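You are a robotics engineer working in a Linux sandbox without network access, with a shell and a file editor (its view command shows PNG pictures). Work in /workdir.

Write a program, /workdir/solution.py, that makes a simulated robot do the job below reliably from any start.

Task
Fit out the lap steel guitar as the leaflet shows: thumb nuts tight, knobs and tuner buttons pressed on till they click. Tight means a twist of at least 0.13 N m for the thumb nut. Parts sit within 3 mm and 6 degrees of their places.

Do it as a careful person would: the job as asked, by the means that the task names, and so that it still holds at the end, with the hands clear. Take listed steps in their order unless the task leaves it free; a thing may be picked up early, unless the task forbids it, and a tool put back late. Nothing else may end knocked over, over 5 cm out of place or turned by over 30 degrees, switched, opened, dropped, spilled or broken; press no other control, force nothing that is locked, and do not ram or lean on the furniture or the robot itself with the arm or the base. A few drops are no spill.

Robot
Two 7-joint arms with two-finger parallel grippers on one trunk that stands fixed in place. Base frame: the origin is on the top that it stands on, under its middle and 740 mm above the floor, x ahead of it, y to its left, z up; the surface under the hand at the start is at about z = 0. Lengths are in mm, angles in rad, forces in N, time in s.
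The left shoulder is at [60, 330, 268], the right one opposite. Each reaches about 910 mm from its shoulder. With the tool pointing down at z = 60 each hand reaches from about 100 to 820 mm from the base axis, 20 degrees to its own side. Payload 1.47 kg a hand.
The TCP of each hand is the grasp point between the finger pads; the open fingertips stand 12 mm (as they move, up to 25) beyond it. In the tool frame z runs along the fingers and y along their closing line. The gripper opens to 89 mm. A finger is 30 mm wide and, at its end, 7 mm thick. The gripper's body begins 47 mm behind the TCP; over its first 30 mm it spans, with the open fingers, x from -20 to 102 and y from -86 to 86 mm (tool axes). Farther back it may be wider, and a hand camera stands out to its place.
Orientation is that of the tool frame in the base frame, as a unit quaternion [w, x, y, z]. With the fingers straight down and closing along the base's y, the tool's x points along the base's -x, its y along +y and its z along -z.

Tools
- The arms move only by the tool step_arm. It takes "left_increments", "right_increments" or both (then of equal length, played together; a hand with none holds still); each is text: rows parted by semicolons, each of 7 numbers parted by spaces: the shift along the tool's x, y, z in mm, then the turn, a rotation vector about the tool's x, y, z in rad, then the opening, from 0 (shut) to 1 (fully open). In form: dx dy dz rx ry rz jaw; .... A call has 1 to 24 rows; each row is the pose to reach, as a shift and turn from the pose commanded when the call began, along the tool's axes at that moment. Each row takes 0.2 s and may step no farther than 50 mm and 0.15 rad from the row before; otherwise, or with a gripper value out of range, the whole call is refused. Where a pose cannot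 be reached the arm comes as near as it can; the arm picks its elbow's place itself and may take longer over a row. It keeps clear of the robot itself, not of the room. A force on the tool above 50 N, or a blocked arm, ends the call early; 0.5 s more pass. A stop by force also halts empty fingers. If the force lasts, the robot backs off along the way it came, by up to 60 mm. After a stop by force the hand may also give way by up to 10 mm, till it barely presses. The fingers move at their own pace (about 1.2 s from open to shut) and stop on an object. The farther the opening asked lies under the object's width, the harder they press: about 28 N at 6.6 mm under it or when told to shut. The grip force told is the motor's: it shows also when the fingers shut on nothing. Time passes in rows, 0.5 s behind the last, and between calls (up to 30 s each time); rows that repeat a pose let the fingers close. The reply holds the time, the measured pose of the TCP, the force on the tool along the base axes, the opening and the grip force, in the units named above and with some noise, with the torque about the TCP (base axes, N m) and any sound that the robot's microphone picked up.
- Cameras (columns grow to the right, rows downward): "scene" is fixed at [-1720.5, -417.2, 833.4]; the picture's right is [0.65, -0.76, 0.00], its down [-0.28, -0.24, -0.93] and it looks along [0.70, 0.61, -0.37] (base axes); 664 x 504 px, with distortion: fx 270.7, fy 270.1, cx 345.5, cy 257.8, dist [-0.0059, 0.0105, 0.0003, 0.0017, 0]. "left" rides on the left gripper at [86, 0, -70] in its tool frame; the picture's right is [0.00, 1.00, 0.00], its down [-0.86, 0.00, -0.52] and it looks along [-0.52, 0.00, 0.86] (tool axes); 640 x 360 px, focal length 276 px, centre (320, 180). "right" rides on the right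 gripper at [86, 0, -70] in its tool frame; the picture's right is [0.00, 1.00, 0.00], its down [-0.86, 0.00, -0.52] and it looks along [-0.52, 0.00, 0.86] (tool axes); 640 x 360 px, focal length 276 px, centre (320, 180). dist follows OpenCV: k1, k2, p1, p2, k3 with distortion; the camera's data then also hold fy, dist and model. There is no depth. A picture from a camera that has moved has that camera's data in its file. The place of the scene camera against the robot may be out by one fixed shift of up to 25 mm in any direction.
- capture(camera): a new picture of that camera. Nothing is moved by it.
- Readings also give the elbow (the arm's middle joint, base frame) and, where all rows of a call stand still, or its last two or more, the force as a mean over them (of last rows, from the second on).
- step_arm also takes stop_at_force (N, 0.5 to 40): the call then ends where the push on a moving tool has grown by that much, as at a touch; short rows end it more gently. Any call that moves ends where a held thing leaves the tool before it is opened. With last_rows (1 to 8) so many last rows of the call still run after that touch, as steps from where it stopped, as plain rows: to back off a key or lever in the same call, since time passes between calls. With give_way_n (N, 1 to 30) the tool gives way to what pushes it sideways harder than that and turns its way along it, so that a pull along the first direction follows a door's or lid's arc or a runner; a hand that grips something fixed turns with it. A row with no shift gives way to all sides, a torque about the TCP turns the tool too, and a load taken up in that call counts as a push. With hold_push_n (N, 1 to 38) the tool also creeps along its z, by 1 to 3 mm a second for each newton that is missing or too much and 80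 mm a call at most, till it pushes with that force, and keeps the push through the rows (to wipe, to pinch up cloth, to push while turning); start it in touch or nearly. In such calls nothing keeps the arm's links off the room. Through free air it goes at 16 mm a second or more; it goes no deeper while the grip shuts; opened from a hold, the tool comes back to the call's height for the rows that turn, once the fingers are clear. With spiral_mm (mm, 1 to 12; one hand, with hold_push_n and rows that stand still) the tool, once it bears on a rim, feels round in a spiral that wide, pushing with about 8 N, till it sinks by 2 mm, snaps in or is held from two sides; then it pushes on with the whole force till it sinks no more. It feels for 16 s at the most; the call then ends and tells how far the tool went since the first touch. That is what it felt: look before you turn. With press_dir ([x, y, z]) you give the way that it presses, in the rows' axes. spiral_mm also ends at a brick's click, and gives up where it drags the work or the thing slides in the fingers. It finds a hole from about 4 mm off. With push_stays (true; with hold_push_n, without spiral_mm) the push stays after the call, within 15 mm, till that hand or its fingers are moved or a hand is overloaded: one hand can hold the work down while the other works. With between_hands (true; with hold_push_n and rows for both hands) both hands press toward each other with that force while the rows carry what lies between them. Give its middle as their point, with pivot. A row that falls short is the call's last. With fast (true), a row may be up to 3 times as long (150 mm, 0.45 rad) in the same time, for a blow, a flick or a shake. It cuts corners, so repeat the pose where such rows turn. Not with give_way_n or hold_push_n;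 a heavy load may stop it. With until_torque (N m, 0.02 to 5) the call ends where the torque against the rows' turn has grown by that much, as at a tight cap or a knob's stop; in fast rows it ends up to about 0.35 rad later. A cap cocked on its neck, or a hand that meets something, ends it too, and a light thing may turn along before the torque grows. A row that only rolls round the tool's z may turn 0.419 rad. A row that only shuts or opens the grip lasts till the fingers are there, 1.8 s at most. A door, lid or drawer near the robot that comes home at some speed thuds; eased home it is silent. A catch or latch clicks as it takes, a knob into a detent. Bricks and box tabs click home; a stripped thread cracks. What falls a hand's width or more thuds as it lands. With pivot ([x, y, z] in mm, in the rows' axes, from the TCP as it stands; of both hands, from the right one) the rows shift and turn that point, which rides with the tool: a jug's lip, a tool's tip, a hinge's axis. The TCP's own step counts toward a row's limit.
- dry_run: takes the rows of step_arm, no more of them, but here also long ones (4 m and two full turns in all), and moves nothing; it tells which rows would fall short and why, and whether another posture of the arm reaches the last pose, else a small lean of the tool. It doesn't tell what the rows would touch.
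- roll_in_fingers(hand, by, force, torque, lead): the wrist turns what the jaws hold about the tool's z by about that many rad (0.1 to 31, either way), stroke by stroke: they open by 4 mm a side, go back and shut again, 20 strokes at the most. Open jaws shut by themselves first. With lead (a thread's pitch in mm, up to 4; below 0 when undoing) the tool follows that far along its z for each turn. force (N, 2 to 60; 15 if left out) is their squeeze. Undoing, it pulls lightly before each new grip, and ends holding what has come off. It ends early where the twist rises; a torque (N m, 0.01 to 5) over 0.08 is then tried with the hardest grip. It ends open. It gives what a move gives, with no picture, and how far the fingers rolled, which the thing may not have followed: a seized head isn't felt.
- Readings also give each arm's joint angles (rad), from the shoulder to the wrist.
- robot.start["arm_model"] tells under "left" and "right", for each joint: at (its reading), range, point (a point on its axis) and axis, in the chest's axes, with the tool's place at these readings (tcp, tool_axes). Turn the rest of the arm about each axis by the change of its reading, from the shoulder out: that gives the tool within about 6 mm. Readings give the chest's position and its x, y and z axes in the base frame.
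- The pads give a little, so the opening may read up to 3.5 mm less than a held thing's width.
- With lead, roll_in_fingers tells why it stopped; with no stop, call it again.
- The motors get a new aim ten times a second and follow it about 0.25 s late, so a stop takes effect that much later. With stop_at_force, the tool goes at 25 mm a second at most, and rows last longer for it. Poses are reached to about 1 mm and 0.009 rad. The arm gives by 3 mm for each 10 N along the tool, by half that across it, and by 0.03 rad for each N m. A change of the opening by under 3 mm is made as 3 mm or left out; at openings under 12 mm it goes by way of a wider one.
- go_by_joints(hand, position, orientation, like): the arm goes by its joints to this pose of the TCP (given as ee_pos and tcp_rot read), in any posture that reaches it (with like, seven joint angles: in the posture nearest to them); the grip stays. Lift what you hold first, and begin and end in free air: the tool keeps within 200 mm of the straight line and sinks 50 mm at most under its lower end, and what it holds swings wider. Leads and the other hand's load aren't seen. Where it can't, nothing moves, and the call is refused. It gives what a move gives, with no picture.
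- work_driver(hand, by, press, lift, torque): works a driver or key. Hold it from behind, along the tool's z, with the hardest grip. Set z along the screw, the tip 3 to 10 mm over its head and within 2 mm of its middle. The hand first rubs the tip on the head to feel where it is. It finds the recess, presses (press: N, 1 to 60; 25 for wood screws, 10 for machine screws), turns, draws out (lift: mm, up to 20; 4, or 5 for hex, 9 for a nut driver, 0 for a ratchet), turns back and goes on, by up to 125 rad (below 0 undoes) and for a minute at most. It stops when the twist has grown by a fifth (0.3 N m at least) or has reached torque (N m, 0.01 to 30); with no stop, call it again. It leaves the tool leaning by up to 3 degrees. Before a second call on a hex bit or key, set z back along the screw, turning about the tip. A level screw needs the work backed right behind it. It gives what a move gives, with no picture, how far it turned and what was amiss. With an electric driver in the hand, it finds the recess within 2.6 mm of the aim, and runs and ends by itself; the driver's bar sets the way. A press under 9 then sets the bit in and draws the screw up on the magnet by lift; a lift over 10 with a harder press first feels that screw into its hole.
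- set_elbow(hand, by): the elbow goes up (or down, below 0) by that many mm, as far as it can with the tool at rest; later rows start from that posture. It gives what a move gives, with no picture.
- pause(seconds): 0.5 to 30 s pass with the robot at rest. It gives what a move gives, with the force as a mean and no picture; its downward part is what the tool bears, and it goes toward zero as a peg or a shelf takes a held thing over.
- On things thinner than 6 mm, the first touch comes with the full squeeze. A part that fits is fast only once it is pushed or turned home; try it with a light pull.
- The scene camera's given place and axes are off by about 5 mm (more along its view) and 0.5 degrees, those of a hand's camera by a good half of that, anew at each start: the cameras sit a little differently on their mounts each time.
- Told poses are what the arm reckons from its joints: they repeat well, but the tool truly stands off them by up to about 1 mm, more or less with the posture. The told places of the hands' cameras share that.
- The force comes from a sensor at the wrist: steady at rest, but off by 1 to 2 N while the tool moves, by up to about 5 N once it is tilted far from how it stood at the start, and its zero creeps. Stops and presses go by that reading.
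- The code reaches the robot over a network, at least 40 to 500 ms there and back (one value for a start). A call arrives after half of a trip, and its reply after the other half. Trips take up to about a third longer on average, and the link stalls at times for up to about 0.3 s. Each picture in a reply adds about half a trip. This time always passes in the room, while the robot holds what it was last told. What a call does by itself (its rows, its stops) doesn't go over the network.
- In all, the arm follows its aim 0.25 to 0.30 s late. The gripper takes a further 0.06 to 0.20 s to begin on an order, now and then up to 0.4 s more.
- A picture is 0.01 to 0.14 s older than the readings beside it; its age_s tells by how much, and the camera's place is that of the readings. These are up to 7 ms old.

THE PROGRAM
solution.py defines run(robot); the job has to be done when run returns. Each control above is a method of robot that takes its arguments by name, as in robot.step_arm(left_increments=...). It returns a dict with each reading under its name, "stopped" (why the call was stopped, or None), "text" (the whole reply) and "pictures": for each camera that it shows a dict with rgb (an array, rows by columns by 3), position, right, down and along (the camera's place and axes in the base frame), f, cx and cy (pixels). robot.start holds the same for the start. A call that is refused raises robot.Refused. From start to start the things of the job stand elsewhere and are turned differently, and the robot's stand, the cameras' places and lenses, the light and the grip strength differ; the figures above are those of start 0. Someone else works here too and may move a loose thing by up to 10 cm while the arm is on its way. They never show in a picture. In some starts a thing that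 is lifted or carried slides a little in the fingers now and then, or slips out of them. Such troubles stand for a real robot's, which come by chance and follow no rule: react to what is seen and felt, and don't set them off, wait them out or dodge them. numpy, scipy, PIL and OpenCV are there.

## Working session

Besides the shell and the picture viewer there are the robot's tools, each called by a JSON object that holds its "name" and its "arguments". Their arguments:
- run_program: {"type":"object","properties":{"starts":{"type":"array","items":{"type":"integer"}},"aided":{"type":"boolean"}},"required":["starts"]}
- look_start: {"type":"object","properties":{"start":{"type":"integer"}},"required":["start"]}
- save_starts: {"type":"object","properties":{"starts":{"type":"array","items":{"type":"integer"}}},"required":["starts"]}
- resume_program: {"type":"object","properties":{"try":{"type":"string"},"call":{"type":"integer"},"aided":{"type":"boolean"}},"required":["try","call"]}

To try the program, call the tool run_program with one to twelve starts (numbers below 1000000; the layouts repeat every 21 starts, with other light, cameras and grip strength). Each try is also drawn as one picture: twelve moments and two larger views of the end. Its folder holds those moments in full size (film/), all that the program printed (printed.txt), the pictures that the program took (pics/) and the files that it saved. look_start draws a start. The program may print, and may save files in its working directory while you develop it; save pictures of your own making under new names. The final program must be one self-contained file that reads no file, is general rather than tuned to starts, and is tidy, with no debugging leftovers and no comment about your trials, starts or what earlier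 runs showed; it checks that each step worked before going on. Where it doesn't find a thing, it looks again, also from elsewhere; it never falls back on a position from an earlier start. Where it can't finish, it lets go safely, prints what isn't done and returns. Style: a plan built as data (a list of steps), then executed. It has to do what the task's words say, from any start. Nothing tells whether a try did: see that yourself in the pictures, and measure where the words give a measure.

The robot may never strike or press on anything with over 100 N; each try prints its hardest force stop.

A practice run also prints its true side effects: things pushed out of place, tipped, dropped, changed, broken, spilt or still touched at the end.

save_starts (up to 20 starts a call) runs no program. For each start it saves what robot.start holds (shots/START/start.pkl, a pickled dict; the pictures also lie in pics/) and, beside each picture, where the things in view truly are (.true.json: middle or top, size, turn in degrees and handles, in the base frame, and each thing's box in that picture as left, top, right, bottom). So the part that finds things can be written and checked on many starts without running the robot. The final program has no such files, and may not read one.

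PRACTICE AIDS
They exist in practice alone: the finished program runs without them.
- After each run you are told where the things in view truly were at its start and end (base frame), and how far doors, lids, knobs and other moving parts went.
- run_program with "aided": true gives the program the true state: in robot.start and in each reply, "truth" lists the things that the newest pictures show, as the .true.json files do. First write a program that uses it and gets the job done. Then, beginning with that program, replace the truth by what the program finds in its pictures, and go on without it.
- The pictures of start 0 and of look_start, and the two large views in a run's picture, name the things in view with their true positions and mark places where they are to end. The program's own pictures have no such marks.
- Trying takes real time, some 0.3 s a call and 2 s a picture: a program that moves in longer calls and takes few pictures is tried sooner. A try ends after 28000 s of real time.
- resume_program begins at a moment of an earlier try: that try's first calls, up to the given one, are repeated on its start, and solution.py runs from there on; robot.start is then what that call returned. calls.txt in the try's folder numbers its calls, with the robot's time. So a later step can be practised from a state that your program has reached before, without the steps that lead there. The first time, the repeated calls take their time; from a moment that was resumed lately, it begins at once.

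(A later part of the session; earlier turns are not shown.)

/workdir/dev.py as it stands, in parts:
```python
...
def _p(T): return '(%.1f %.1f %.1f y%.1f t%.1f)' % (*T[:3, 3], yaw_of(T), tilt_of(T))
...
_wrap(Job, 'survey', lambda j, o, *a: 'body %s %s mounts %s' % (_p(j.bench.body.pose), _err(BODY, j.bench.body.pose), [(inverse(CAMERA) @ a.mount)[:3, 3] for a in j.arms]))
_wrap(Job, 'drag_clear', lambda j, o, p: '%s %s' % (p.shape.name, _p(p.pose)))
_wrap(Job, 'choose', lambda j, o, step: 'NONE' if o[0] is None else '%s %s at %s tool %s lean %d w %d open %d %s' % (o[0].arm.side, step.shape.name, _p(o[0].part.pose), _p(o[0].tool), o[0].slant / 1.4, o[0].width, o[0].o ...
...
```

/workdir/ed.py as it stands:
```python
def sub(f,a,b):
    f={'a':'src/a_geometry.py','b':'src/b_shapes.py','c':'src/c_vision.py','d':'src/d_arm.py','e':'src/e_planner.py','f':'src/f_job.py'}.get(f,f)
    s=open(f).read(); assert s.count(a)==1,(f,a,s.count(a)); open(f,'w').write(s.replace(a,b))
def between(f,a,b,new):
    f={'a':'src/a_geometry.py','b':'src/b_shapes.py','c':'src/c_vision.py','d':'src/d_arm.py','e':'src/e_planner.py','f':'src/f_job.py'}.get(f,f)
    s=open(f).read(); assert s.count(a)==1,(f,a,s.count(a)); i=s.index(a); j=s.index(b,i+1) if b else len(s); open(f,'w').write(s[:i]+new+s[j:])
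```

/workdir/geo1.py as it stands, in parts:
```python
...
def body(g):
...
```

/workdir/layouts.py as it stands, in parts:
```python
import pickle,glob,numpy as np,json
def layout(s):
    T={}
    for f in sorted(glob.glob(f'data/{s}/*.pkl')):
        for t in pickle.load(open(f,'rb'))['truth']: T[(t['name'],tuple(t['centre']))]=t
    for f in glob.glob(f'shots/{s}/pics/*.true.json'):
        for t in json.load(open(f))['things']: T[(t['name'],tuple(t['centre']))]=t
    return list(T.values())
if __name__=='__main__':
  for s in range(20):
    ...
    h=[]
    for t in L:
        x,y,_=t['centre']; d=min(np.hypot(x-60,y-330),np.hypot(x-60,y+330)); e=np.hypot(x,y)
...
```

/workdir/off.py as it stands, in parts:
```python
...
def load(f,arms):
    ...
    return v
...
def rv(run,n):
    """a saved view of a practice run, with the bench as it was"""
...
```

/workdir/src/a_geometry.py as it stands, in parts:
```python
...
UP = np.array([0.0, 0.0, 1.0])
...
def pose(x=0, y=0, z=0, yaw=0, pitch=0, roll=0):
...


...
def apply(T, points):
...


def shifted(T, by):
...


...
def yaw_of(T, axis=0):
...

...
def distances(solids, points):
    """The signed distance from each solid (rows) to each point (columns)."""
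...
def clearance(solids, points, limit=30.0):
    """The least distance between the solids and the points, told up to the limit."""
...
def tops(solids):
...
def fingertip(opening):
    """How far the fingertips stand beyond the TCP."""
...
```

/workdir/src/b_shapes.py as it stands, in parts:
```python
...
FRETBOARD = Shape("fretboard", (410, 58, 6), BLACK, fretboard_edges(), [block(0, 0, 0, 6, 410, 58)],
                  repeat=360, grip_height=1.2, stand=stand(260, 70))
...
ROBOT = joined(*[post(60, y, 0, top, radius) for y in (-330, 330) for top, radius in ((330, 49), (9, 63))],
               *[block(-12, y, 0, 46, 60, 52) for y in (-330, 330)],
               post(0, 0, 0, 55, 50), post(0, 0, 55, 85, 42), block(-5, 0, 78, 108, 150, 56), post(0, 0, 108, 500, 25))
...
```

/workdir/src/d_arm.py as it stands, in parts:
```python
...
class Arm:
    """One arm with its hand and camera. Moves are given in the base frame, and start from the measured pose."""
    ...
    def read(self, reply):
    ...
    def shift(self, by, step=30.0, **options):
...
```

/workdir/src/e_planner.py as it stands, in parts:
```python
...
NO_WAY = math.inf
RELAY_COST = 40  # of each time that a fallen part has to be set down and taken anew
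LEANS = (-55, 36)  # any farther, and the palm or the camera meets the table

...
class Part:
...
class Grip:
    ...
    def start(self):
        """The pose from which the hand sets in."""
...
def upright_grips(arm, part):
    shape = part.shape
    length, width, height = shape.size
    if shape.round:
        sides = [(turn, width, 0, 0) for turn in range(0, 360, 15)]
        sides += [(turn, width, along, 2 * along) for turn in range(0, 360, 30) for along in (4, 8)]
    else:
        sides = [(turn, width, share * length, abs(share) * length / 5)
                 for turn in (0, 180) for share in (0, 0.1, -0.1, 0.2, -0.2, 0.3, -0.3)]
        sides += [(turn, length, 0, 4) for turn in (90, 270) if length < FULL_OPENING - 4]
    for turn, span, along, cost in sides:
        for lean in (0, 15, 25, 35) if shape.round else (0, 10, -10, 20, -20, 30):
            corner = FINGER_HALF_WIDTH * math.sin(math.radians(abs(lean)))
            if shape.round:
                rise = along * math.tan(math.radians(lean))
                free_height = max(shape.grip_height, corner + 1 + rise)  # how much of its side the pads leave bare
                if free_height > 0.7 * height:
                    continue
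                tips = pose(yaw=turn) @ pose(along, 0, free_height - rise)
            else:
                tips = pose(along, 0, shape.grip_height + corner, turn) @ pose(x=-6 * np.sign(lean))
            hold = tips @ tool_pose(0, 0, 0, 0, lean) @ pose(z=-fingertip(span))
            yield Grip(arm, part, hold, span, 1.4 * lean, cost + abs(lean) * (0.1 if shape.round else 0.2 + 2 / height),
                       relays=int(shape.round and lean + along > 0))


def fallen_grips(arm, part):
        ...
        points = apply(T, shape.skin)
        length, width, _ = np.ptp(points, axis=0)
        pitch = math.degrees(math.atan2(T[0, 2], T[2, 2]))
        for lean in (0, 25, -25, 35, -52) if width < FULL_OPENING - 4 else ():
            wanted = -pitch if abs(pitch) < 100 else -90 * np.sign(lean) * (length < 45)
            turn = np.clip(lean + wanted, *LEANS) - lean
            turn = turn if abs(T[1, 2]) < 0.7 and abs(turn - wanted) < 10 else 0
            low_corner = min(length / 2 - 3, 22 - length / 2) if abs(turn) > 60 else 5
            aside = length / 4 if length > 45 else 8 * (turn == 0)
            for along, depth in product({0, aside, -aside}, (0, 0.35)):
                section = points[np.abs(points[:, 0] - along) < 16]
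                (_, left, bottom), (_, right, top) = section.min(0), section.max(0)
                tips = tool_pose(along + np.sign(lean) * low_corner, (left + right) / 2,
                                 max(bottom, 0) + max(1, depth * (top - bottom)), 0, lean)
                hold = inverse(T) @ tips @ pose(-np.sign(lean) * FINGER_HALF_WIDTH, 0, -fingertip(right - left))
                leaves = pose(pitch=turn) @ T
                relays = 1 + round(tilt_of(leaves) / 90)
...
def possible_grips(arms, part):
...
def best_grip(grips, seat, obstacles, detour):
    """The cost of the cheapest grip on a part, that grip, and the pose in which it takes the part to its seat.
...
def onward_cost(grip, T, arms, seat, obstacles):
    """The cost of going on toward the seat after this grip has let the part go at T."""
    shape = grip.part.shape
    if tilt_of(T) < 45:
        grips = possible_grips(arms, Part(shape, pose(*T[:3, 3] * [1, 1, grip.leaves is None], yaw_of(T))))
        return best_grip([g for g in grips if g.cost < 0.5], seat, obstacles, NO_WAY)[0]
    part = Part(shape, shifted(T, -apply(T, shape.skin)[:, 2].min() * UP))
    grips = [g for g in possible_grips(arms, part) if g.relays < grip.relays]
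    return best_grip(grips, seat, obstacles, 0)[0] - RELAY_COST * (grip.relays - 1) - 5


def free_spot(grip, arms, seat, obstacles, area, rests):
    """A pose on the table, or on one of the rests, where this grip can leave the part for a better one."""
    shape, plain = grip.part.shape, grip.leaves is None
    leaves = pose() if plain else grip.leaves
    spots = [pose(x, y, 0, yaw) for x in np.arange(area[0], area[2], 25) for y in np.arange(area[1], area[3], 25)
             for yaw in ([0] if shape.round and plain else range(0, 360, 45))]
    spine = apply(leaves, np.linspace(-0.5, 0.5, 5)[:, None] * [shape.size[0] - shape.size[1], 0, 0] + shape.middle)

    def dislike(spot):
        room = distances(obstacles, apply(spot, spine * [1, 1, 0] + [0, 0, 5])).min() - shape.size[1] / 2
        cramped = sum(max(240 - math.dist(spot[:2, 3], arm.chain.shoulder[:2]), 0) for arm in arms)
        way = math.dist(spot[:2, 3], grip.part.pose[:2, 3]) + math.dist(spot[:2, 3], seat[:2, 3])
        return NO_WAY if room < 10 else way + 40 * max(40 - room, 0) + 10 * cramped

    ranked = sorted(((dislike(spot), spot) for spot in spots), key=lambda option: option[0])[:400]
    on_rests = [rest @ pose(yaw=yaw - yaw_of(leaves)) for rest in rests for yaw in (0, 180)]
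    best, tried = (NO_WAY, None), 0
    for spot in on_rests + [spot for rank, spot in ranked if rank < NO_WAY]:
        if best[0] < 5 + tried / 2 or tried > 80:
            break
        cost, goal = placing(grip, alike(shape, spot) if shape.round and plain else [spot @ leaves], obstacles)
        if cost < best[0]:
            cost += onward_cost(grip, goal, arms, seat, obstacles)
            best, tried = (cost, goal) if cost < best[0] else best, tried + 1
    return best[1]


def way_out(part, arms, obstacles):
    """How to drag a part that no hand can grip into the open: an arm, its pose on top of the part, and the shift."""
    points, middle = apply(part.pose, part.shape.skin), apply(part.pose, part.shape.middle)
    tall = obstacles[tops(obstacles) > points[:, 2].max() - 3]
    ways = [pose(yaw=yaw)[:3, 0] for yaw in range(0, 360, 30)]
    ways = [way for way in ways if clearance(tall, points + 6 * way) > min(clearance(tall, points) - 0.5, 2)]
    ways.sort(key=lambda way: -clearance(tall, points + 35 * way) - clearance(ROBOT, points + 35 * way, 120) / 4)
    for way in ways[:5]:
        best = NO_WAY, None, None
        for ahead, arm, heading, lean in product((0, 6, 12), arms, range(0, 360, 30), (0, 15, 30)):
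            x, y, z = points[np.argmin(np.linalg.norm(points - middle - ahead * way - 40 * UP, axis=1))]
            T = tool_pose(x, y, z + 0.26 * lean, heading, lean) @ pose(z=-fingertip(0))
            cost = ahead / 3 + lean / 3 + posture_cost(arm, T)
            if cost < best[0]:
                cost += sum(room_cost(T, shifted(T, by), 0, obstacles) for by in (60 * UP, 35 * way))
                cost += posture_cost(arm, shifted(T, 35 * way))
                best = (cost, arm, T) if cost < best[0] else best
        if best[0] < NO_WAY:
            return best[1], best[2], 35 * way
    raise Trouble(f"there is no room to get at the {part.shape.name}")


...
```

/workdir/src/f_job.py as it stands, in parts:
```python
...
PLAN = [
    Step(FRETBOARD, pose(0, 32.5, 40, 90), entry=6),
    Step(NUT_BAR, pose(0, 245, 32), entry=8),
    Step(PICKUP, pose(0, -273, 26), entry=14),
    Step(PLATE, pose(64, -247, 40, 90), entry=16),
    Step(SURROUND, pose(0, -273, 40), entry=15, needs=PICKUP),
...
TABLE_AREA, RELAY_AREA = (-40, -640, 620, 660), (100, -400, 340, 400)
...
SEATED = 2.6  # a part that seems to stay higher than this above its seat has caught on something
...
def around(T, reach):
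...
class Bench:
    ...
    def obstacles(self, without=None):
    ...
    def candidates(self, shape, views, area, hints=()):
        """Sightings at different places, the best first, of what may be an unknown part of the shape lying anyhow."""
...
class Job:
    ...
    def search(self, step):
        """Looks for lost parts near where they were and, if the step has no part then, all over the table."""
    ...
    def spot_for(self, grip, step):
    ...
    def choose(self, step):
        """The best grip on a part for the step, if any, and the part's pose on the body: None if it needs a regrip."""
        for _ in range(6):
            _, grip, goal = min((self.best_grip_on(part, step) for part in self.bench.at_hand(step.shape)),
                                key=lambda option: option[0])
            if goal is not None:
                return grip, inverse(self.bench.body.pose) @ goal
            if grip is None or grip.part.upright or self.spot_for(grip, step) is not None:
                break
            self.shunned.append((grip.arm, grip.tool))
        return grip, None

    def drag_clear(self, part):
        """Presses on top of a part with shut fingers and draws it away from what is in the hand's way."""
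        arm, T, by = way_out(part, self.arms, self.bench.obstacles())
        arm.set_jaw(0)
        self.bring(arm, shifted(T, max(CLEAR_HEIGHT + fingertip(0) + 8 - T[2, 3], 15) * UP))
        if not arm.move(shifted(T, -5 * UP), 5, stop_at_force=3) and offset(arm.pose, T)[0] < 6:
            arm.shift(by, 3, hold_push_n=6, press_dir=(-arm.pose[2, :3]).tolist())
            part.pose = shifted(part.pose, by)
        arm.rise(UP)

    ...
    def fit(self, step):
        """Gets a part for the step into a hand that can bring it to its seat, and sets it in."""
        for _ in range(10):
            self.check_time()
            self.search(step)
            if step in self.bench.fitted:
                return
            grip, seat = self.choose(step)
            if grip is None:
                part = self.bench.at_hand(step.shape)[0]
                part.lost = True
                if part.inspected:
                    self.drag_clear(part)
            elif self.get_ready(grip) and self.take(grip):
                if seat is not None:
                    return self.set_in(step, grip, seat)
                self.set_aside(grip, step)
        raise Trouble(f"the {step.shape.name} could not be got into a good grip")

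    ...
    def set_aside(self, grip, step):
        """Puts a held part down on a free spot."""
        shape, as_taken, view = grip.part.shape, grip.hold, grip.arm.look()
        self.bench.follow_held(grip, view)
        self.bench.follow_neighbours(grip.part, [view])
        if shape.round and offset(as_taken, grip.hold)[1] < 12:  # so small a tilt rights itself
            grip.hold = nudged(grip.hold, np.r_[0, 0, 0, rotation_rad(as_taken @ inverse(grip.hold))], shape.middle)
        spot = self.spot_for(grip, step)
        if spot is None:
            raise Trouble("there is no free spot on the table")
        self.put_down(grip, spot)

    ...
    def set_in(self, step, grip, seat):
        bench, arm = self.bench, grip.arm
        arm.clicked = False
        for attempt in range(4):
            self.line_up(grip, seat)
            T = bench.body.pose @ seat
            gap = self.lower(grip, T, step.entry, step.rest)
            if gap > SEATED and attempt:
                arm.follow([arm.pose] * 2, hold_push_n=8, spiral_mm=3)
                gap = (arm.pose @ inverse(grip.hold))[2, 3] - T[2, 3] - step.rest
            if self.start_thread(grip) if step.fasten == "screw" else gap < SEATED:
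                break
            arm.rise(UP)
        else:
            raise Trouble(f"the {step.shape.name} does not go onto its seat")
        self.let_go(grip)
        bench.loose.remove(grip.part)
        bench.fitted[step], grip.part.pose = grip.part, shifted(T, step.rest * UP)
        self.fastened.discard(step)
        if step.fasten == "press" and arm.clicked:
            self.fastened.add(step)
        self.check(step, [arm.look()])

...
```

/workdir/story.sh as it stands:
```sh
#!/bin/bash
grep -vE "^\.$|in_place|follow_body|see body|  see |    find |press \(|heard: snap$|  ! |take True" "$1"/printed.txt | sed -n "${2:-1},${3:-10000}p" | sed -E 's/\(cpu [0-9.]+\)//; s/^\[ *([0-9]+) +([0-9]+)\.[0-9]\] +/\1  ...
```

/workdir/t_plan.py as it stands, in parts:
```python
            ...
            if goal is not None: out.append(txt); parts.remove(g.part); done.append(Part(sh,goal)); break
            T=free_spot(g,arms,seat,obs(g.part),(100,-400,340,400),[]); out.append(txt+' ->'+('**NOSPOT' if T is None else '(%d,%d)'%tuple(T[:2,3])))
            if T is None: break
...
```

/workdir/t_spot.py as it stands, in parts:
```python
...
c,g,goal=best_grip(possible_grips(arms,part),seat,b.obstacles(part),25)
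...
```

```bash
cd /workdir; cat ed.py; cp -r src src_bak5; python3 - <<'EOF'
from ed import *
sub('e','''                 for turn in (0, 180) for share in (0, 0.1, -0.1, 0.2, -0.2, 0.3, -0.3)]''','''                 for turn in (0, 180) for share in (0, 0.1, -0.1, 0.2, -0.2, 0.3, -0.3)
                 if abs(share) * length < OFF_MIDDLE]''')
sub('e','''LEANS = (-55, 36)''','''OFF_MIDDLE = 45  # a part that is held farther from its middle swings in the fingers
DEAD_END = 1000  # the cost of a spot from which a part cannot be brought any nearer to its seat
LEANS = (-55, 36)''')
sub('e','''aside = length / 4 if length > 45 else 8 * (turn == 0)''','''aside = min(length / 4, OFF_MIDDLE) if length > 45 else 8 * (turn == 0)''')
sub('e','''        return best_grip([g for g in grips if g.cost < 0.5], seat, obstacles, NO_WAY)[0]''','''        return best_grip([g for g in grips if not g.slant and not g.relays], seat, obstacles, NO_WAY)[0]''')
sub('e','''    """A pose on the table, or on one of the rests, where this grip can leave the part for a better one."""''','''    """The cost of the best pose, on the table or on a rest, for this grip to leave the part in, and that pose."""''')
sub('e','''            cost += onward_cost(grip, goal, arms, seat, obstacles)
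            best, tried = (cost, goal) if cost < best[0] else best, tried + 1
    return best[1]''','''            cost += min(onward_cost(grip, goal, arms, seat, obstacles), DEAD_END)
            best, tried = (cost, goal) if cost < best[0] else best, tried + 1
    return best''')
between('e','''    tall = obstacles[tops(obstacles) > points[:, 2].max() - 3]''','''    for way in ways[:5]:''','''    tall, least = obstacles[tops(obstacles) > middle[2]], min(clearance(obstacles, points) - 1, 2)
    ways = [pose(yaw=yaw)[:3, 0] for yaw in range(0, 360, 30)]
    ways = [way for way in ways if all(clearance(obstacles, points + far * way) > least for far in (6, 20, 35))]

    def openness(way):
        shadow = (points[::3] + 35 * way) * [1, 1, 0] + middle[2] * UP
        return np.minimum(distances(tall, shadow).min(0), 30).mean() + clearance(ROBOT, shadow, 120) / 4

    ways.sort(key=openness, reverse=True)
''')
sub('f','''self.spot_for(grip, step) is not None:''','''self.spot_for(grip, step)[0] < DEAD_END:''')
sub('f','''        spot = self.spot_for(grip, step)
''','''        _, spot = self.spot_for(grip, step)
''')
sub('f','''            if gap > SEATED and attempt:''','''            if attempt and SEATED < gap < step.entry - step.rest + 3:''')
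EOF
sed -n '/^def way_out/,/^def winding/p' src/e_planner.py; sed -i 's/T=free_spot(g,arms,seat,obs(g.part),(100,-400,340,400),\[\])/_,T=free_spot(g,arms,seat,obs(g.part),(100,-400,340,400),[])/' t_plan.py; python3 t_spot.py | tail -20 | grep -v '^ *\[' ; ./story.sh runs/034_start8 1 40 150
```

```text
def sub(f,a,b):
    f={'a':'src/a_geometry.py','b':'src/b_shapes.py','c':'src/c_vision.py','d':'src/d_arm.py','e':'src/e_planner.py','f':'src/f_job.py'}.get(f,f)
    s=open(f).read(); assert s.count(a)==1,(f,a,s.count(a)); open(f,'w').write(s.replace(a,b))
def between(f,a,b,new):
    f={'a':'src/a_geometry.py','b':'src/b_shapes.py','c':'src/c_vision.py','d':'src/d_arm.py','e':'src/e_planner.py','f':'src/f_job.py'}.get(f,f)
    s=open(f).read(); assert s.count(a)==1,(f,a,s.count(a)); i=s.index(a); j=s.index(b,i+1) if b else len(s); open(f,'w').write(s[:i]+new+s[j:])
def way_out(part, arms, obstacles):
    """How to drag a part that no hand can grip into the open: an arm, its pose on top of the part, and the shift."""
    points, middle = apply(part.pose, part.shape.skin), apply(part.pose, part.shape.middle)
    tall, least = obstacles[tops(obstacles) > middle[2]], min(clearance(obstacles, points) - 1, 2)
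    ways = [pose(yaw=yaw)[:3, 0] for yaw in range(0, 360, 30)]
    ways = [way for way in ways if all(clearance(obstacles, points + far * way) > least for far in (6, 20, 35))]

    def openness(way):
        shadow = (points[::3] + 35 * way) * [1, 1, 0] + middle[2] * UP
        return np.minimum(distances(tall, shadow).min(0), 30).mean() + clearance(ROBOT, shadow, 120) / 4

    ways.sort(key=openness, reverse=True)
    for way in ways[:5]:
        best = NO_WAY, None, None
        for ahead, arm, heading, lean in product((0, 6, 12), arms, range(0, 360, 30), (0, 15, 30)):
            x, y, z = points[np.argmin(np.linalg.norm(points - middle - ahead * way - 40 * UP, axis=1))]
            T = tool_pose(x, y, z + 0.26 * lean, heading, lean) @ pose(z=-fingertip(0))
            cost = ahead / 3 + lean / 3 + posture_cost(arm, T)
            if cost < best[0]:
                cost += sum(room_cost(T, shifted(T, by), 0, obstacles) for by in (60 * UP, 35 * way))
                cost += posture_cost(arm, shifted(T, 35 * way))
                best = (cost, arm, T) if cost < best[0] else best
        if best[0] < NO_WAY:
            return best[1], best[2], 35 * way
    raise Trouble(f"there is no room to get at the {part.shape.name}")


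def winding_way(chain, first, last, free):
tuner button [ 53.82 227.87   0.02] -1.985624647046847e-06 4.090992534852077e-05
control plate [ 374.98 -175.21   50.31] 95.27746585976838 10.672759218390702
66.13908860947977 right [ 375.07 -174.85   72.95] 0.0 1 None [[ 1.    0.   -0.    0.  ]
(np.float64(3.5021319187965174), array([[  0.  ,  -1.  ,   0.06, 249.88],
(inf, None) 0.9067084789276123
2.5496710640270797
21 find_body (370.6 -49.4 0 y0.1 t0.0) fit 0.37 share 13.53 err[-1.4 -4.4 -0. ] tilt 0 
34 survey body (372.0 -45.2 0 y0 t0.0) err[ 0.  -0.2 -0. ] tilt 0 mounts [array([-2.53, -3.02,  5.64]), array([-3.23,  2.27, -7.62])] 
34 choose left fretboard at (260.0 134.3 12.0 y89.9 t0.0) tool (260.0 134.3 34.4 y-90.1 t180.0) lean 0 w 58 open 74  
44 DROP fretboard share 1.04 (297.4 -11.7 76.8 y89.8 t0.2)
Trouble with the fretboard at (0, 32): the part slipped out of the fingers.
49 go left (278.8 -44.6 249.2 y-120.0 t165.0) wanted [ 1.15 01  0.    1.98 -0.22  1.33 -0.87] got [ 0.9  01  0.26  1.98 -0.21  1.34 -0.87] (279.2 -45.
52 candidates fretboard 3 views: (295.9 -13.0 23.5 y88.1 t8.8) ev1.18(f0.64 s4.91 c0.57) err[-0.5 -1.6 -0.6] tilt 9 
52 add fretboard (295.9 -13.0 23.5 y88.1 t8.8) loose 
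52 choose NONE 
57 ~ step_arm stopped in row 10 (right hand): the force on the tool passed its limit at 50 N (the readings are from after the stop)
58 drag_clear fretboard (326.2 4.5 23.5 y88.1 t8.8) 
64 candidates fretboard 3 views: (297.2 -8.8 23.4 y87.0 t8.5) ev2.15(f0.82 s5.13 c0.67) err[-0.2 -0.5  0.4] tilt 8 
64 add fretboard (297.2 -8.8 23.4 y87.0 t8.5) loose 
64 choose NONE 
68 drag_clear fretboard (314.7 21.5 23.4 y87.0 t8.5) 
71 go right (296.1 53.5 220.5 y120.0 t165.0) wanted [ 1.12  0.05  0.    1.99 -0.23  1.26 -0.88] got [ 0.9   0.06  0.23  1.99 -0.24  1.26 -0.87] (296.3
74 candidates fretboard 3 views: (295.4 -3.2 22.7 y86.6 t7.8) ev2.07(f0.79 s5.27 c0.66) err[0.1 0.1 0.6] tilt 8 
74 add fretboard (295.4 -3.2 22.7 y86.6 t7.8) loose 
74 choose right fretboard at (295.4 -3.2 22.7 y86.6 t7.8) tool (289.3 -100.2 59.7 y86.6 t145.0) lean 25 w 58 open 67 RELAY 1 
89 lower gap -0.94 at (260.3 134.3 14.8 y89.9 t5.5) off [0.44 0.05] 
98 candidates fretboard 3 views: (265.6 127.0 10.3 y86.5 t2.1) ev1.64(f0.79 s4.23 c0.62) err[-0.4  0.1  0.3] tilt 2 
98 add fretboard (265.6 127.0 10.3 y86.5 t2.1) loose 
98 choose right fretboard at (265.6 127.0 10.3 y86.5 t2.1) tool (265.6 127.1 32.4 y86.5 t180.0) lean 0 w 58 open 74 RELAY 1 
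113 lower gap -0.29 at (260.0 134.3 12.3 y89.9 t0.1) off [ 0.12 -0.39] 
122 candidates fretboard 3 views: (259.7 134.6 12.2 y90.0 t0.2) ev1.76(f0.79 s4.52 c0.51) err[-0.3 -0.4  0.2] tilt 0 
122 add fretboard (259.8 134.6 12.0 y90.0 t0.0) loose 
122 choose right fretboard at (259.8 134.6 12.0 y90.0 t0.0) tool (259.8 134.6 34.4 y90.0 t180.0) lean 0 w 58 open 74  
141 lower gap 3.82 at (379.4 -12.8 40.0 y87.4 t0.0) off [0.4  1.22]  <<<<< HIGH 
150 lower gap 3.80 at (379.5 -12.8 40.0 y87.4 t0.0) off [0.95 0.5 ]  <<<<< HIGH 
151 ~ step_arm the right tool went since the first touch: [1.3, -2.9, -2.2]
154 find_body (0.0 0.0 0.0 y0.0 t0.0) fit 0.00 share 0.00 err[-380.  -14.    0.] tilt 0 
159 find_body (365.1 13.9 0 y0.3 t0.0) fit 0.44 share 1.51 err[-14.9  -0.1  -0. ] tilt 0 
161 find_body (379.7 14.1 0 y-2.7 t0.0) fit 0.75 share 1.54 err[-0.3  0.1 -0. ] tilt 0 
Trouble with the fretboard at (0, 32): the fretboard is not in its place.
167 candidates fretboard 3 views: (380.5 -15.4 44.2 y86.7 t1.1) ev1.91(f0.82 s4.52 c0.52) err[-0.5 -0.3  0.2] tilt 1 
167 add fretboard (380.5 -15.4 44.2 y86.7 t1.1) loose 
167 choose right fretboard at (380.5 -15.4 44.2 y86.7 t1.1) tool (380.5 -15.3 66.3 y86.7 t180.0) lean 0 w 58 open 74 RELAY 1 
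181 lower gap -0.10 at (260.0 134.3 12.1 y89.9 t0.2) off [-0.11 -0.54] 
190 candidates fretboard 3 views: (259.4 134.4 12.0 y90.2 t0.1) ev1.81(f0.80 s4.52 c0.53) err[ 0.4 -0.6 -0. ] tilt 0 
190 add fretboard (259.4 134.4 12.0 y90.2 t0.0) loose 
```

```bash
cd /workdir; grep -h "add fretboard" runs/0{28,29,30,34}_*/printed.txt | cut -c1-100 | grep -v "t0.0)"; cat > t_ramp.py <<'EOF'
from off import *
import types,re
for run in sorted(glob.glob('runs/0[23][0-9]_start*')):
    if not os.path.exists(run+'/printed.txt') or run<'runs/028': continue
    txt=open(run+'/printed.txt').read(); s=int(run.split('start')[1])
    for m in re.finditer(r'\[ *(\d+) +[\d.]+\] +add fretboard \(.* t([\d.]+)\) loose',txt):
        if float(m[2])<1: continue
        n=int(m[1]); v=rv(run[5:],n); b=v.b
        views=[rv(run[5:],k) for k in (n-4,n-2,n) if os.path.exists(f'{run}/v{k:03d}.pkl')]
        T=re.search(r'\(([-\d.]+) ([-\d.]+) ([-\d.]+) y([-\d.]+)',m[0]); G=pose(*map(float,T.groups()))
        b.loose=[p for p in b.loose if p.shape is not FRETBOARD]
        C=b.candidates(FRETBOARD,views,around(G,250),[G])
        if not C: print(run,n,'no cand'); continue
        rob=types.SimpleNamespace(start=pickle.load(open(f'shots/{s%21 if s%21<20 else 0}/start.pkl','rb'))); arms=[Arm(rob,k) for k in('left','right')]
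        part=Part(FRETBOARD,C[0].pose); seat=b.body.pose@PLAN[0].seat; obs=b.obstacles()
        out=[]
        for k in range(4):
            c,g,goal=best_grip(possible_grips(arms,part),seat,obs,25)
            if g is not None: out.append('grip %s c%.0f off %.0f slant %.0f spot %.0f'%(g.arm.side,c,(g.hold@pose(z=fingertip(g.width)))[0,3],g.slant,free_spot(g,arms,seat,obs,RELAY_AREA,[])[0])); break
            try: a,T,by=way_out(part,arms,obs)
            except Trouble as e: out.append(str(e)); break
            out.append('drag %s'%by[:2].round()); part.pose=shifted(part.pose,by*.5)
        print(run[5:],n,C[0].pose[:3,3].round(),'yaw %.0f'%yaw_of(C[0].pose),'up',C[0].pose[:3,2].round(2),'body',b.body.pose[:2,3].round(),out,flush=True)
EOF
timeout 550 python3 t_ramp.py
```

```text
[ 69  123.9]   add fretboard (283.1 76.0 10.4 y92.5 t17.4) loose 
[ 52   97.2]   add fretboard (300.0 220.7 8.1 y91.1 t15.8) loose 
[ 52  106.6]   add fretboard (298.3 106.4 22.5 y88.8 t14.0) loose 
[ 76  190.5]   add fretboard (291.3 125.3 20.8 y87.5 t14.0) loose 
[ 53   99.8]   add fretboard (294.8 23.3 21.5 y88.8 t13.1) loose 
[ 72  131.8]   add fretboard (278.3 25.8 11.2 y89.6 t2.1) loose 
[ 52  105.5]   add fretboard (295.9 -13.0 23.5 y88.1 t8.8) loose 
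[ 64  143.8]   add fretboard (297.2 -8.8 23.4 y87.0 t8.5) loose 
[ 74  175.7]   add fretboard (295.4 -3.2 22.7 y86.6 t7.8) loose 
[ 98  226.1]   add fretboard (265.6 127.0 10.3 y86.5 t2.1) loose 
[167  369.5]   add fretboard (380.5 -15.4 44.2 y86.7 t1.1) loose 
028_start12 69 [283.  76.  10.] yaw 93 up [0.3  0.02 0.95] body [372. -45.] ['grip right c71 off 45 slant 0 spot inf']
028_start2 52 [300. 221.   8.] yaw 91 up [0.27 0.   0.96] body [372.  55.] ['drag [-35.   0.]', 'grip left c71 off -0 slant 0 spot inf']
031_start28 50 [246.  48.  22.] yaw 87 up [-0.22  0.08  0.97] body [322.   5.] ['there is no room to get at the fretboard']
031_start28 60 [232.  24.  18.] yaw 84 up [0.3  0.02 0.95] body [322.   5.] ['grip right c69 off 1 slant 0 spot inf']
034_start11 52 [298. 106.  22.] yaw 89 up [-0.23  0.08  0.97] body [372.  55.] ['there is no room to get at the fretboard']
034_start11 76 [291. 125.  21.] yaw 88 up [-0.23  0.07  0.97] body [372.  55.] ['grip left c80 off -38 slant 35 spot 1000']
034_start16 53 [295.  23.  22.] yaw 89 up [-0.21  0.08  0.97] body [372. -45.] ['there is no room to get at the fretboard']
034_start16 72 [278.  26.  11.] yaw 90 up [0.01 0.04 1.  ] body [372. -45.] ['grip right c66 off 0 slant 0 spot inf']
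034_start8 52 [296. -13.  24.] yaw 88 up [-0.11  0.1   0.99] body [372. -45.] ['there is no room to get at the fretboard']
034_start8 64 [297.  -9.  23.] yaw 87 up [-0.11  0.1   0.99] body [372. -45.] ['there is no room to get at the fretboard']
034_start8 74 [295.  -3.  23.] yaw 87 up [-0.09  0.1   0.99] body [372. -45.] ['there is no room to get at the fretboard']
034_start8 98 [266. 127.  10.] yaw 87 up [-0.    0.04  1.  ] body [372. -45.] ['grip right c65 off 0 slant 0 spot inf']
034_start8 167 [380. -15.  44.] yaw 87 up [-0.    0.02  1.  ] body [380.  14.] ['grip right c66 off 0 slant 0 spot inf']
```

```bash
cd /workdir; cat > t_ramp0.py <<'EOF'
from off import *
import types,re
cases=[]
for run in sorted(glob.glob('runs/0[23][0-9]_start*')):
    if not os.path.exists(run+'/printed.txt') or run<'runs/028': continue
    txt=open(run+'/printed.txt').read(); s=int(run.split('start')[1])
    for m in re.finditer(r'\[ *(\d+) +[\d.]+\] +add fretboard \(.* t([\d.]+)\) loose',txt):
        if float(m[2])<1: continue
        n=int(m[1]); v=rv(run[5:],n); b=v.b
        views=[rv(run[5:],k) for k in (n-4,n-2,n) if os.path.exists(f'{run}/v{k:03d}.pkl')]
        T=re.search(r'\(([-\d.]+) ([-\d.]+) ([-\d.]+) y([-\d.]+)',m[0]); G=pose(*map(float,T.groups()))
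        b.loose=[p for p in b.loose if p.shape is not FRETBOARD]
        C=b.candidates(FRETBOARD,views,around(G,250),[G])
        for f in sorted(glob.glob(run+'/v*.pkl')):
            r=[T for nme,T in pickle.load(open(f,'rb'))['loose'] if nme=='fretboard']
            if r: break
        cases.append((run[5:],n,s,C[0].pose,b.body.pose,b.obstacles(),r[:1]))
pickle.dump(cases,open('ramps.pkl','wb'))
EOF
python3 t_ramp0.py; cat > t_ramp.py <<'EOF'
from off import *
import types
for run,n,s,P,B,obs,rests in pickle.load(open('ramps.pkl','rb')):
    part=Part(FRETBOARD,P); points=apply(P,FRETBOARD.skin)
    print(run,n,P[:3,3].round(),'c0 %.1f'%clearance(obs,points),[round(min(clearance(obs,points+f*pose(yaw=y)[:3,0]) for f in (6,20,35)),1) for y in range(0,360,30)])
EOF
python3 t_ramp.py; ./story.sh runs/031_start28 1 22
```

```text
028_start12 69 [283.  76.  10.] c0 -4.5 [-14.1, -10.7, -3.9, -4.9, -7.9, -10.6, -10.9, -10.8, -10.4, -7.8, -12.5, -14.1]
028_start2 52 [300. 221.   8.] c0 -1.2 [-11.7, -10.8, -8.4, -2.1, -2.8, -2.7, -1.9, -4.9, -4.7, -4.3, -8.6, -10.7]
031_start28 50 [246.  48.  22.] c0 -0.1 [-19.9, -19.8, -16.8, -6.3, -4.4, -5.7, -5.7, -6.9, -8.2, -2.2, -15.7, -19.8]
031_start28 60 [232.  24.  18.] c0 -1.5 [-19.9, -19.8, -8.2, -1.0, -5.0, -8.1, -9.6, -8.7, -5.9, -5.1, -19.0, -19.9]
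034_start11 52 [298. 106.  22.] c0 -0.1 [-20.0, -20.0, -19.1, -3.0, -4.0, -4.0, -4.1, -4.0, -4.0, -2.3, -13.0, -20.0]
034_start11 76 [291. 125.  21.] c0 -0.3 [-19.9, -19.9, -17.0, -4.6, -4.0, -5.0, -5.8, -7.2, -4.4, -2.0, -10.3, -19.9]
034_start16 53 [295.  23.  22.] c0 0.2 [-19.9, -19.9, -16.0, -3.5, -4.3, -4.2, -3.1, -4.2, -5.0, -1.8, -9.4, -19.9]
034_start16 72 [278.  26.  11.] c0 -9.3 [-19.9, -18.7, -6.8, -9.7, -10.8, -10.9, -10.9, -11.0, -10.5, -9.6, -19.2, -19.9]
034_start8 52 [296. -13.  24.] c0 -0.0 [-19.9, -19.8, -12.1, -2.5, -3.4, -3.4, -3.8, -3.4, -3.4, -3.4, -12.2, -19.8]
034_start8 64 [297.  -9.  23.] c0 -0.8 [-20.0, -20.0, -15.9, -7.9, -4.2, -4.2, -3.5, -4.2, -4.2, -2.2, -15.9, -20.0]
034_start8 74 [295.  -3.  23.] c0 -0.8 [-19.9, -19.9, -15.0, -8.0, -4.1, -4.2, -3.9, -4.2, -4.1, -2.5, -15.0, -19.9]
034_start8 98 [266. 127.  10.] c0 -5.0 [-10.7, -7.0, -4.9, -5.0, -4.9, -5.0, -5.0, -4.3, -9.9, -10.0, -10.2, -9.0]
034_start8 167 [380. -15.  44.] c0 -0.3 [-1.8, -0.0, -1.3, -1.4, -0.0, 0.1, -0.3, -0.5, -0.6, -0.9, -0.6, -0.1]
21 find_body (320.1 6.4 0 y0.0 t0.0) fit 0.39 share 15.38 err[-1.9  1.4 -0. ] tilt 0 
34 survey body (321.9 4.9 0 y-0.1 t0.0) err[-0.1 -0.1 -0. ] tilt 0 mounts [array([-1.19, -1.23, -5.08]), array([-0.33,  0.87, -7.37])] 
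34 choose left fretboard at (210.3 184.6 12.0 y89.9 t0.0) tool (210.3 184.6 34.4 y-90.1 t180.0) lean 0 w 58 open 74  
44 ~ go_by_joints stopped (left hand): the held thing left the tool
Trouble with the fretboard at (0, 32): the part slipped out of the fingers.
50 candidates fretboard 3 views: (246.3 47.5 22.2 y87.2 t13.8) ev1.56(f0.77 s4.24 c0.55) err[-0.4 -1.2  0.2] tilt 15 
50 add fretboard (246.3 47.5 22.2 y87.2 t13.8) loose 
50 choose NONE 
54 drag_clear fretboard (228.8 17.2 22.2 y87.2 t13.8) 
60 candidates fretboard 3 views: (231.6 23.6 18.0 y84.3 t17.4) ev1.55(f0.76 s4.36 c0.54) err[-0.5 -1.4 -0.2] tilt 17 
60 add fretboard (231.6 23.6 18.0 y84.3 t17.4) loose 
60 NEIGHBOUR pickup (197.2 -71.4 0.0 y93.7 t0.0) -> (193.2 -74.0 0.0 y94.2 t0.0) err[ 0.2 -1.  -0.5] tilt 0
60 choose left fretboard at (231.6 23.6 18.0 y84.3 t17.4) tool (232.5 23.6 31.8 y-95.7 t180.0) lean 0 w 57 open 66 RELAY 1 
75 lower gap -0.73 at (209.4 184.6 21.0 y89.9 t17.1) off [05 -0.51] 
84 candidates fretboard 3 views: (209.0 184.1 11.8 y90.0 t0.2) ev1.58(f0.75 s4.48 c0.58) err[ 0.  -0.9 -0.2] tilt 0 
84 add fretboard (209.1 184.1 12.0 y89.9 t0.0) loose 
84 choose left fretboard at (209.1 184.1 12.0 y89.9 t0.0) tool (209.1 184.1 34.4 y89.9 t180.0) lean 0 w 58 open 74  
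99 lower gap 09 at (321.7 37.4 40.0 y90.0 t0.0) off [ 0.18 -0.44] 
102 carry_out the fretboard at (0, 32) True  ======== real 185 s 
102 choose left bone nut bar at (89.9 -3.4 0.0 y113.9 t0.0) tool (94.1 -1.5 42.4 y23.9 t150.0) lean 30 w 58 open 74  
117 lower gap 0.56 at (321.8 249.9 31.7 y-0.1 t0.0) off [ 0.66 -0.27] 
120 carry_out the bone nut bar at (0, 245) True  ======== real 206 s 
```

```bash
cd /workdir; python3 - <<'EOF'
from ed import *
between('e','''    tall, least = obstacles[tops(obstacles) > middle[2]]''','''
    def openness''','''    tall, ways = obstacles[tops(obstacles) > middle[2]], [pose(yaw=yaw)[:3, 0] for yaw in range(0, 360, 30)]
    least = min(clearance(tall, points) - 1.5, 2)
    ways = [way for way in ways if all(clearance(tall, points + far * way) > least for far in (6, 20, 35))]
''')
EOF
cat > t_ramp.py <<'EOF'
from off import *
import types
for run,n,s,P,B,obs,rests in pickle.load(open('ramps.pkl','rb')):
    rob=types.SimpleNamespace(start=pickle.load(open(f'shots/{s%21 if s%21<20 else 0}/start.pkl','rb'))); arms=[Arm(rob,k) for k in('left','right')]
    part=Part(FRETBOARD,P); seat=B@PLAN[0].seat; out=[]
    for k in range(4):
        c,g,goal=best_grip(possible_grips(arms,part),seat,obs,25)
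        if g is not None: out.append('grip %s c%.0f off %.0f slant %.0f spot %.0f'%(g.arm.side,c,(g.hold@pose(z=fingertip(g.width)))[0,3],g.slant,free_spot(g,arms,seat,obs,RELAY_AREA,rests)[0])); break
        try: a,T,by=way_out(part,arms,obs)
        except Trouble as e: out.append(str(e)); break
        out.append('drag %s'%by[:2].round()); part.pose=shifted(part.pose,by*.35)
    print(run,n,P[:3,3].round(),'yaw %.0f'%yaw_of(P),'up',P[:3,2].round(2),'body',B[:2,3].round(),out,flush=True)
EOF
timeout 550 python3 t_ramp.py
```

```text
028_start12 69 [283.  76.  10.] yaw 93 up [0.3  0.02 0.95] body [372. -45.] ['grip right c71 off 45 slant 0 spot 4']
028_start2 52 [300. 221.   8.] yaw 91 up [0.27 0.   0.96] body [372.  55.] ['drag [-30.  17.]', 'grip left c83 off 38 slant 35 spot 2']
031_start28 50 [246.  48.  22.] yaw 87 up [-0.22  0.08  0.97] body [322.   5.] ['there is no room to get at the fretboard']
031_start28 60 [232.  24.  18.] yaw 84 up [0.3  0.02 0.95] body [322.   5.] ['grip right c69 off 1 slant 0 spot 12']
034_start11 52 [298. 106.  22.] yaw 89 up [-0.23  0.08  0.97] body [372.  55.] ['drag [-17.  30.]', 'drag [-17.  30.]', 'grip right c70 off 1 slant 0 spot 5']
034_start11 76 [291. 125.  21.] yaw 88 up [-0.23  0.07  0.97] body [372.  55.] ['grip left c80 off -38 slant 35 spot 2']
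034_start16 53 [295.  23.  22.] yaw 89 up [-0.21  0.08  0.97] body [372. -45.] ['drag [ 0. 35.]', 'drag [-17.  30.]', 'grip right c74 off -44 slant 0 spot 2']
034_start16 72 [278.  26.  11.] yaw 90 up [0.01 0.04 1.  ] body [372. -45.] ['grip right c66 off 0 slant 0 spot 2']
034_start8 52 [296. -13.  24.] yaw 88 up [-0.11  0.1   0.99] body [372. -45.] ['drag [-30.  17.]', 'grip right c70 off 1 slant 0 spot 2']
034_start8 64 [297.  -9.  23.] yaw 87 up [-0.11  0.1   0.99] body [372. -45.] ['drag [-30.  17.]', 'grip left c70 off -45 slant 0 spot 2']
034_start8 74 [295.  -3.  23.] yaw 87 up [-0.09  0.1   0.99] body [372. -45.] ['drag [-35.   0.]', 'grip left c68 off -45 slant 0 spot 2']
034_start8 98 [266. 127.  10.] yaw 87 up [-0.    0.04  1.  ] body [372. -45.] ['grip right c65 off 0 slant 0 spot 2']
034_start8 167 [380. -15.  44.] yaw 87 up [-0.    0.02  1.  ] body [380.  14.] ['grip right c66 off 0 slant 0 spot 2']
```

```bash
cd /workdir; python3 - <<'EOF'
from ed import *
between('e','''    tall, ways = obstacles[tops(obstacles) > middle[2]]''','''    for way in ways[:5]:''','''    tall, ways = obstacles[tops(obstacles) > middle[2]], [pose(yaw=yaw)[:3, 0] for yaw in range(0, 360, 30)]
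    ways = [way for way in ways if clearance(tall, points + 6 * way) > min(clearance(tall, points) - 1, 2)]

    def openness(way):
        there = points[::3] + 35 * way
        beside = np.minimum(distances(tall, there * [1, 1, 0] + middle[2] * UP).min(0), 30).mean()
        return beside + (clearance(tall, there) + clearance(ROBOT, there, 120)) / 4

    ways.sort(key=openness, reverse=True)
''')
EOF
timeout 550 python3 t_ramp.py
```

```text
028_start12 69 [283.  76.  10.] yaw 93 up [0.3  0.02 0.95] body [372. -45.] ['grip right c71 off 45 slant 0 spot 4']
028_start2 52 [300. 221.   8.] yaw 91 up [0.27 0.   0.96] body [372.  55.] ['drag [-30. -18.]', 'grip left c83 off 38 slant 35 spot 2']
031_start28 50 [246.  48.  22.] yaw 87 up [-0.22  0.08  0.97] body [322.   5.] ['drag [ -0. -35.]', 'drag [-18. -30.]', 'grip right c75 off -44 slant 0 spot 6']
031_start28 60 [232.  24.  18.] yaw 84 up [0.3  0.02 0.95] body [322.   5.] ['grip right c69 off 1 slant 0 spot 12']
034_start11 52 [298. 106.  22.] yaw 89 up [-0.23  0.08  0.97] body [372.  55.] ['drag [-17.  30.]', 'drag [-17.  30.]', 'grip right c70 off 1 slant 0 spot 5']
034_start11 76 [291. 125.  21.] yaw 88 up [-0.23  0.07  0.97] body [372.  55.] ['grip left c80 off -38 slant 35 spot 2']
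034_start16 53 [295.  23.  22.] yaw 89 up [-0.21  0.08  0.97] body [372. -45.] ['drag [ 0. 35.]', 'drag [-17.  30.]', 'grip right c74 off -44 slant 0 spot 2']
034_start16 72 [278.  26.  11.] yaw 90 up [0.01 0.04 1.  ] body [372. -45.] ['grip right c66 off 0 slant 0 spot 2']
034_start8 52 [296. -13.  24.] yaw 88 up [-0.11  0.1   0.99] body [372. -45.] ['drag [-30.  17.]', 'grip right c70 off 1 slant 0 spot 2']
034_start8 64 [297.  -9.  23.] yaw 87 up [-0.11  0.1   0.99] body [372. -45.] ['drag [-30.  17.]', 'grip left c70 off -45 slant 0 spot 2']
034_start8 74 [295.  -3.  23.] yaw 87 up [-0.09  0.1   0.99] body [372. -45.] ['drag [-30.  17.]', 'grip right c69 off -45 slant 0 spot 2']
034_start8 98 [266. 127.  10.] yaw 87 up [-0.    0.04  1.  ] body [372. -45.] ['grip right c65 off 0 slant 0 spot 2']
034_start8 167 [380. -15.  44.] yaw 87 up [-0.    0.02  1.  ] body [380.  14.] ['grip right c66 off 0 slant 0 spot 2']
```

```bash
cd /workdir; python3 - <<'EOF'
from ed import *
between('e','''    def openness(way):''','''    for way in ways[:5]:''','''    def dislike(way):
        """A dragged part lags behind the fingers, so half of the way should do to make room for a grip."""
        there, halfway = points[::3] + 35 * way, Part(part.shape, shifted(part.pose, 18 * way))
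        beside = np.minimum(distances(tall, there * [1, 1, 0] + middle[2] * UP).min(0), 30).mean()
        grip_cost = best_grip(possible_grips(arms, halfway), seat, obstacles, 0)[0]
        return min(grip_cost, 250) / 10 - beside - (clearance(tall, there) + clearance(ROBOT, there, 120)) / 4

    ways.sort(key=dislike)
''')
sub('e','def way_out(part, arms, obstacles):','def way_out(part, arms, seat, obstacles):')
sub('f','''    def drag_clear(self, part):''','''    def drag_clear(self, part, step):''')
sub('f','''way_out(part, self.arms, self.bench.obstacles())''','''way_out(part, self.arms, self.bench.body.pose @ step.seat, self.bench.obstacles())''')
sub('f','''self.drag_clear(part)''','''self.drag_clear(part, step)''')
sub('f','''arm.shift(by, 3, hold_push_n=6, press_dir''','''arm.shift(by, 3, stop_at_force=20, hold_push_n=6, press_dir''')
sub('dev.py',"lambda j, o, p: '%s %s' % (p.shape.name, _p(p.pose)))","lambda j, o, p, s: '%s %s' % (p.shape.name, _p(p.pose)))")
sub('t_ramp.py','way_out(part,arms,obs)','way_out(part,arms,seat,obs)')
EOF
time timeout 550 python3 t_ramp.py
```

```text
028_start12 69 [283.  76.  10.] yaw 93 up [0.3  0.02 0.95] body [372. -45.] ['grip right c71 off 45 slant 0 spot 4']
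028_start2 52 [300. 221.   8.] yaw 91 up [0.27 0.   0.96] body [372.  55.] ['drag [-30. -18.]', 'grip left c83 off 38 slant 35 spot 2']
031_start28 50 [246.  48.  22.] yaw 87 up [-0.22  0.08  0.97] body [322.   5.] ['drag [ -0. -35.]', 'drag [-18. -30.]', 'grip right c75 off -44 slant 0 spot 6']
031_start28 60 [232.  24.  18.] yaw 84 up [0.3  0.02 0.95] body [322.   5.] ['grip right c69 off 1 slant 0 spot 12']
034_start11 52 [298. 106.  22.] yaw 89 up [-0.23  0.08  0.97] body [372.  55.] ['drag [-17.  30.]', 'drag [-17.  30.]', 'grip right c70 off 1 slant 0 spot 5']
034_start11 76 [291. 125.  21.] yaw 88 up [-0.23  0.07  0.97] body [372.  55.] ['grip left c80 off -38 slant 35 spot 2']
034_start16 53 [295.  23.  22.] yaw 89 up [-0.21  0.08  0.97] body [372. -45.] ['drag [ 0. 35.]', 'drag [-17.  30.]', 'grip right c74 off -44 slant 0 spot 2']
034_start16 72 [278.  26.  11.] yaw 90 up [0.01 0.04 1.  ] body [372. -45.] ['grip right c66 off 0 slant 0 spot 2']
034_start8 52 [296. -13.  24.] yaw 88 up [-0.11  0.1   0.99] body [372. -45.] ['drag [-30.  17.]', 'grip right c70 off 1 slant 0 spot 2']
034_start8 64 [297.  -9.  23.] yaw 87 up [-0.11  0.1   0.99] body [372. -45.] ['drag [-30.  17.]', 'grip left c70 off -45 slant 0 spot 2']
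034_start8 74 [295.  -3.  23.] yaw 87 up [-0.09  0.1   0.99] body [372. -45.] ['drag [-30.  17.]', 'grip right c69 off -45 slant 0 spot 2']
034_start8 98 [266. 127.  10.] yaw 87 up [-0.    0.04  1.  ] body [372. -45.] ['grip right c65 off 0 slant 0 spot 2']
034_start8 167 [380. -15.  44.] yaw 87 up [-0.    0.02  1.  ] body [380.  14.] ['grip right c66 off 0 slant 0 spot 2']
real	0m31.979s
user	0m32.097s
sys	0m0.048s
```

```bash
cd /workdir; cat > t_ramp2.py <<'EOF'
from off import *
import types
for run,n,s,P,B,obstacles,rests in pickle.load(open('ramps.pkl','rb')):
    if (run,n) not in [('031_start28',50),('034_start16',53),('034_start11',52)]: continue
    rob=types.SimpleNamespace(start=pickle.load(open(f'shots/{s%21 if s%21<20 else 0}/start.pkl','rb'))); arms=[Arm(rob,k) for k in('left','right')]
    part=Part(FRETBOARD,P); seat=B@PLAN[0].seat
    points, middle = apply(part.pose, part.shape.skin), apply(part.pose, part.shape.middle)
    tall=obstacles[tops(obstacles) > middle[2]]; print(run,clearance(tall,points))
    for yaw in range(60,301,30):
        way=pose(yaw=yaw)[:3,0]
        there, halfway = points[::3] + 35 * way, Part(part.shape, shifted(part.pose, 18 * way))
        beside = np.minimum(distances(tall, there * [1, 1, 0] + middle[2] * UP).min(0), 30).mean()
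        gc = best_grip(possible_grips(arms, halfway), seat, obstacles, 0)[0]
        d=distances(tall,points+6*way); i=d.min(1).argmin()
        print('  ',yaw,'c6 %.1f'%d.min(),tall[i,9:15].round(),'beside %.1f grip %.0f c35 %.1f robot %.0f'%(beside,gc,clearance(tall,there),clearance(ROBOT,there,120)))
EOF
python3 t_ramp2.py
```

```text
031_start28 -0.0992349788874165
   60 c6 -1.8 [322.  95.  20.  36. 290.  20.] beside 14.7 grip inf c35 -16.8 robot 120
   90 c6 -0.4 [198. -71.  15.  35.  11.  14.] beside 22.5 grip inf c35 -6.3 robot 110
   120 c6 -1.8 [198. -71.  15.  35.  11.  14.] beside 25.1 grip 46 c35 -3.5 robot 94
   150 c6 -3.1 [198. -71.  15.  35.  11.  14.] beside 24.8 grip 42 c35 -1.3 robot 86
   180 c6 -3.1 [198. -71.  15.  35.  11.  14.] beside 24.6 grip 41 c35 -3.0 robot 90
   210 c6 -3.1 [198. -71.  15.  35.  11.  14.] beside 24.5 grip 42 c35 -5.2 robot 104
   240 c6 -2.1 [198. -71.  15.  35.  11.  14.] beside 23.9 grip 46 c35 -6.0 robot 120
   270 c6 -0.1 [ 286. -131.   20.   27.   80.   20.] beside 19.6 grip inf c35 -2.2 robot 120
   300 c6 -1.8 [322.  95.  20.  36. 290.  20.] beside 11.2 grip inf c35 -14.7 robot 120
034_start11 -0.098098135533359
   60 c6 -0.1 [336. -81.  20.  27.  80.  20.] beside 14.1 grip inf c35 -15.4 robot 120
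   90 c6 0.4 [336. -81.  20.  27.  80.  20.] beside 23.8 grip inf c35 -3.0 robot 120
   120 c6 1.0 [336. -81.  20.  27.  80.  20.] beside 27.7 grip 50 c35 6.0 robot 120
   150 c6 1.3 [336. -81.  20.  27.  80.  20.] beside 27.0 grip 43 c35 0.1 robot 120
   180 c6 1.3 [336. -81.  20.  27.  80.  20.] beside 26.5 grip 42 c35 -2.6 robot 117
   210 c6 0.8 [336. -81.  20.  27.  80.  20.] beside 26.6 grip 43 c35 -2.0 robot 120
   240 c6 0.3 [336. -81.  20.  27.  80.  20.] beside 25.9 grip 50 c35 1.8 robot 120
   270 c6 -0.5 [336. -81.  20.  27.  80.  20.] beside 20.4 grip inf c35 -2.3 robot 120
   300 c6 -1.0 [336. -81.  20.  27.  80.  20.] beside 11.0 grip inf c35 -13.0 robot 120
034_start16 0.23998584673986656
   60 c6 -2.5 [372. 275.  20.  44.  60.  20.] beside 16.4 grip inf c35 -14.0 robot 120
   90 c6 -0.1 [ 248. -147.   15.   35.   11.   14.] beside 24.3 grip inf c35 0.5 robot 120
   120 c6 -2.5 [ 248. -147.   15.   35.   11.   14.] beside 26.8 grip 45 c35 -0.4 robot 120
   150 c6 -2.5 [ 248. -147.   15.   35.   11.   14.] beside 25.8 grip 41 c35 -0.0 robot 120
   180 c6 -2.5 [ 248. -147.   15.   35.   11.   14.] beside 24.8 grip 41 c35 0.2 robot 120
   210 c6 -2.6 [ 248. -147.   15.   35.   11.   14.] beside 24.7 grip 41 c35 -1.7 robot 120
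   240 c6 -3.8 [ 248. -147.   15.   35.   11.   14.] beside 24.8 grip 45 c35 -4.2 robot 120
   270 c6 -0.8 [ 248. -147.   15.   35.   11.   14.] beside 21.6 grip inf c35 -1.8 robot 120
   300 c6 -0.6 [ 336. -181.   20.   27.   80.   20.] beside 13.9 grip inf c35 -9.4 robot 120
```

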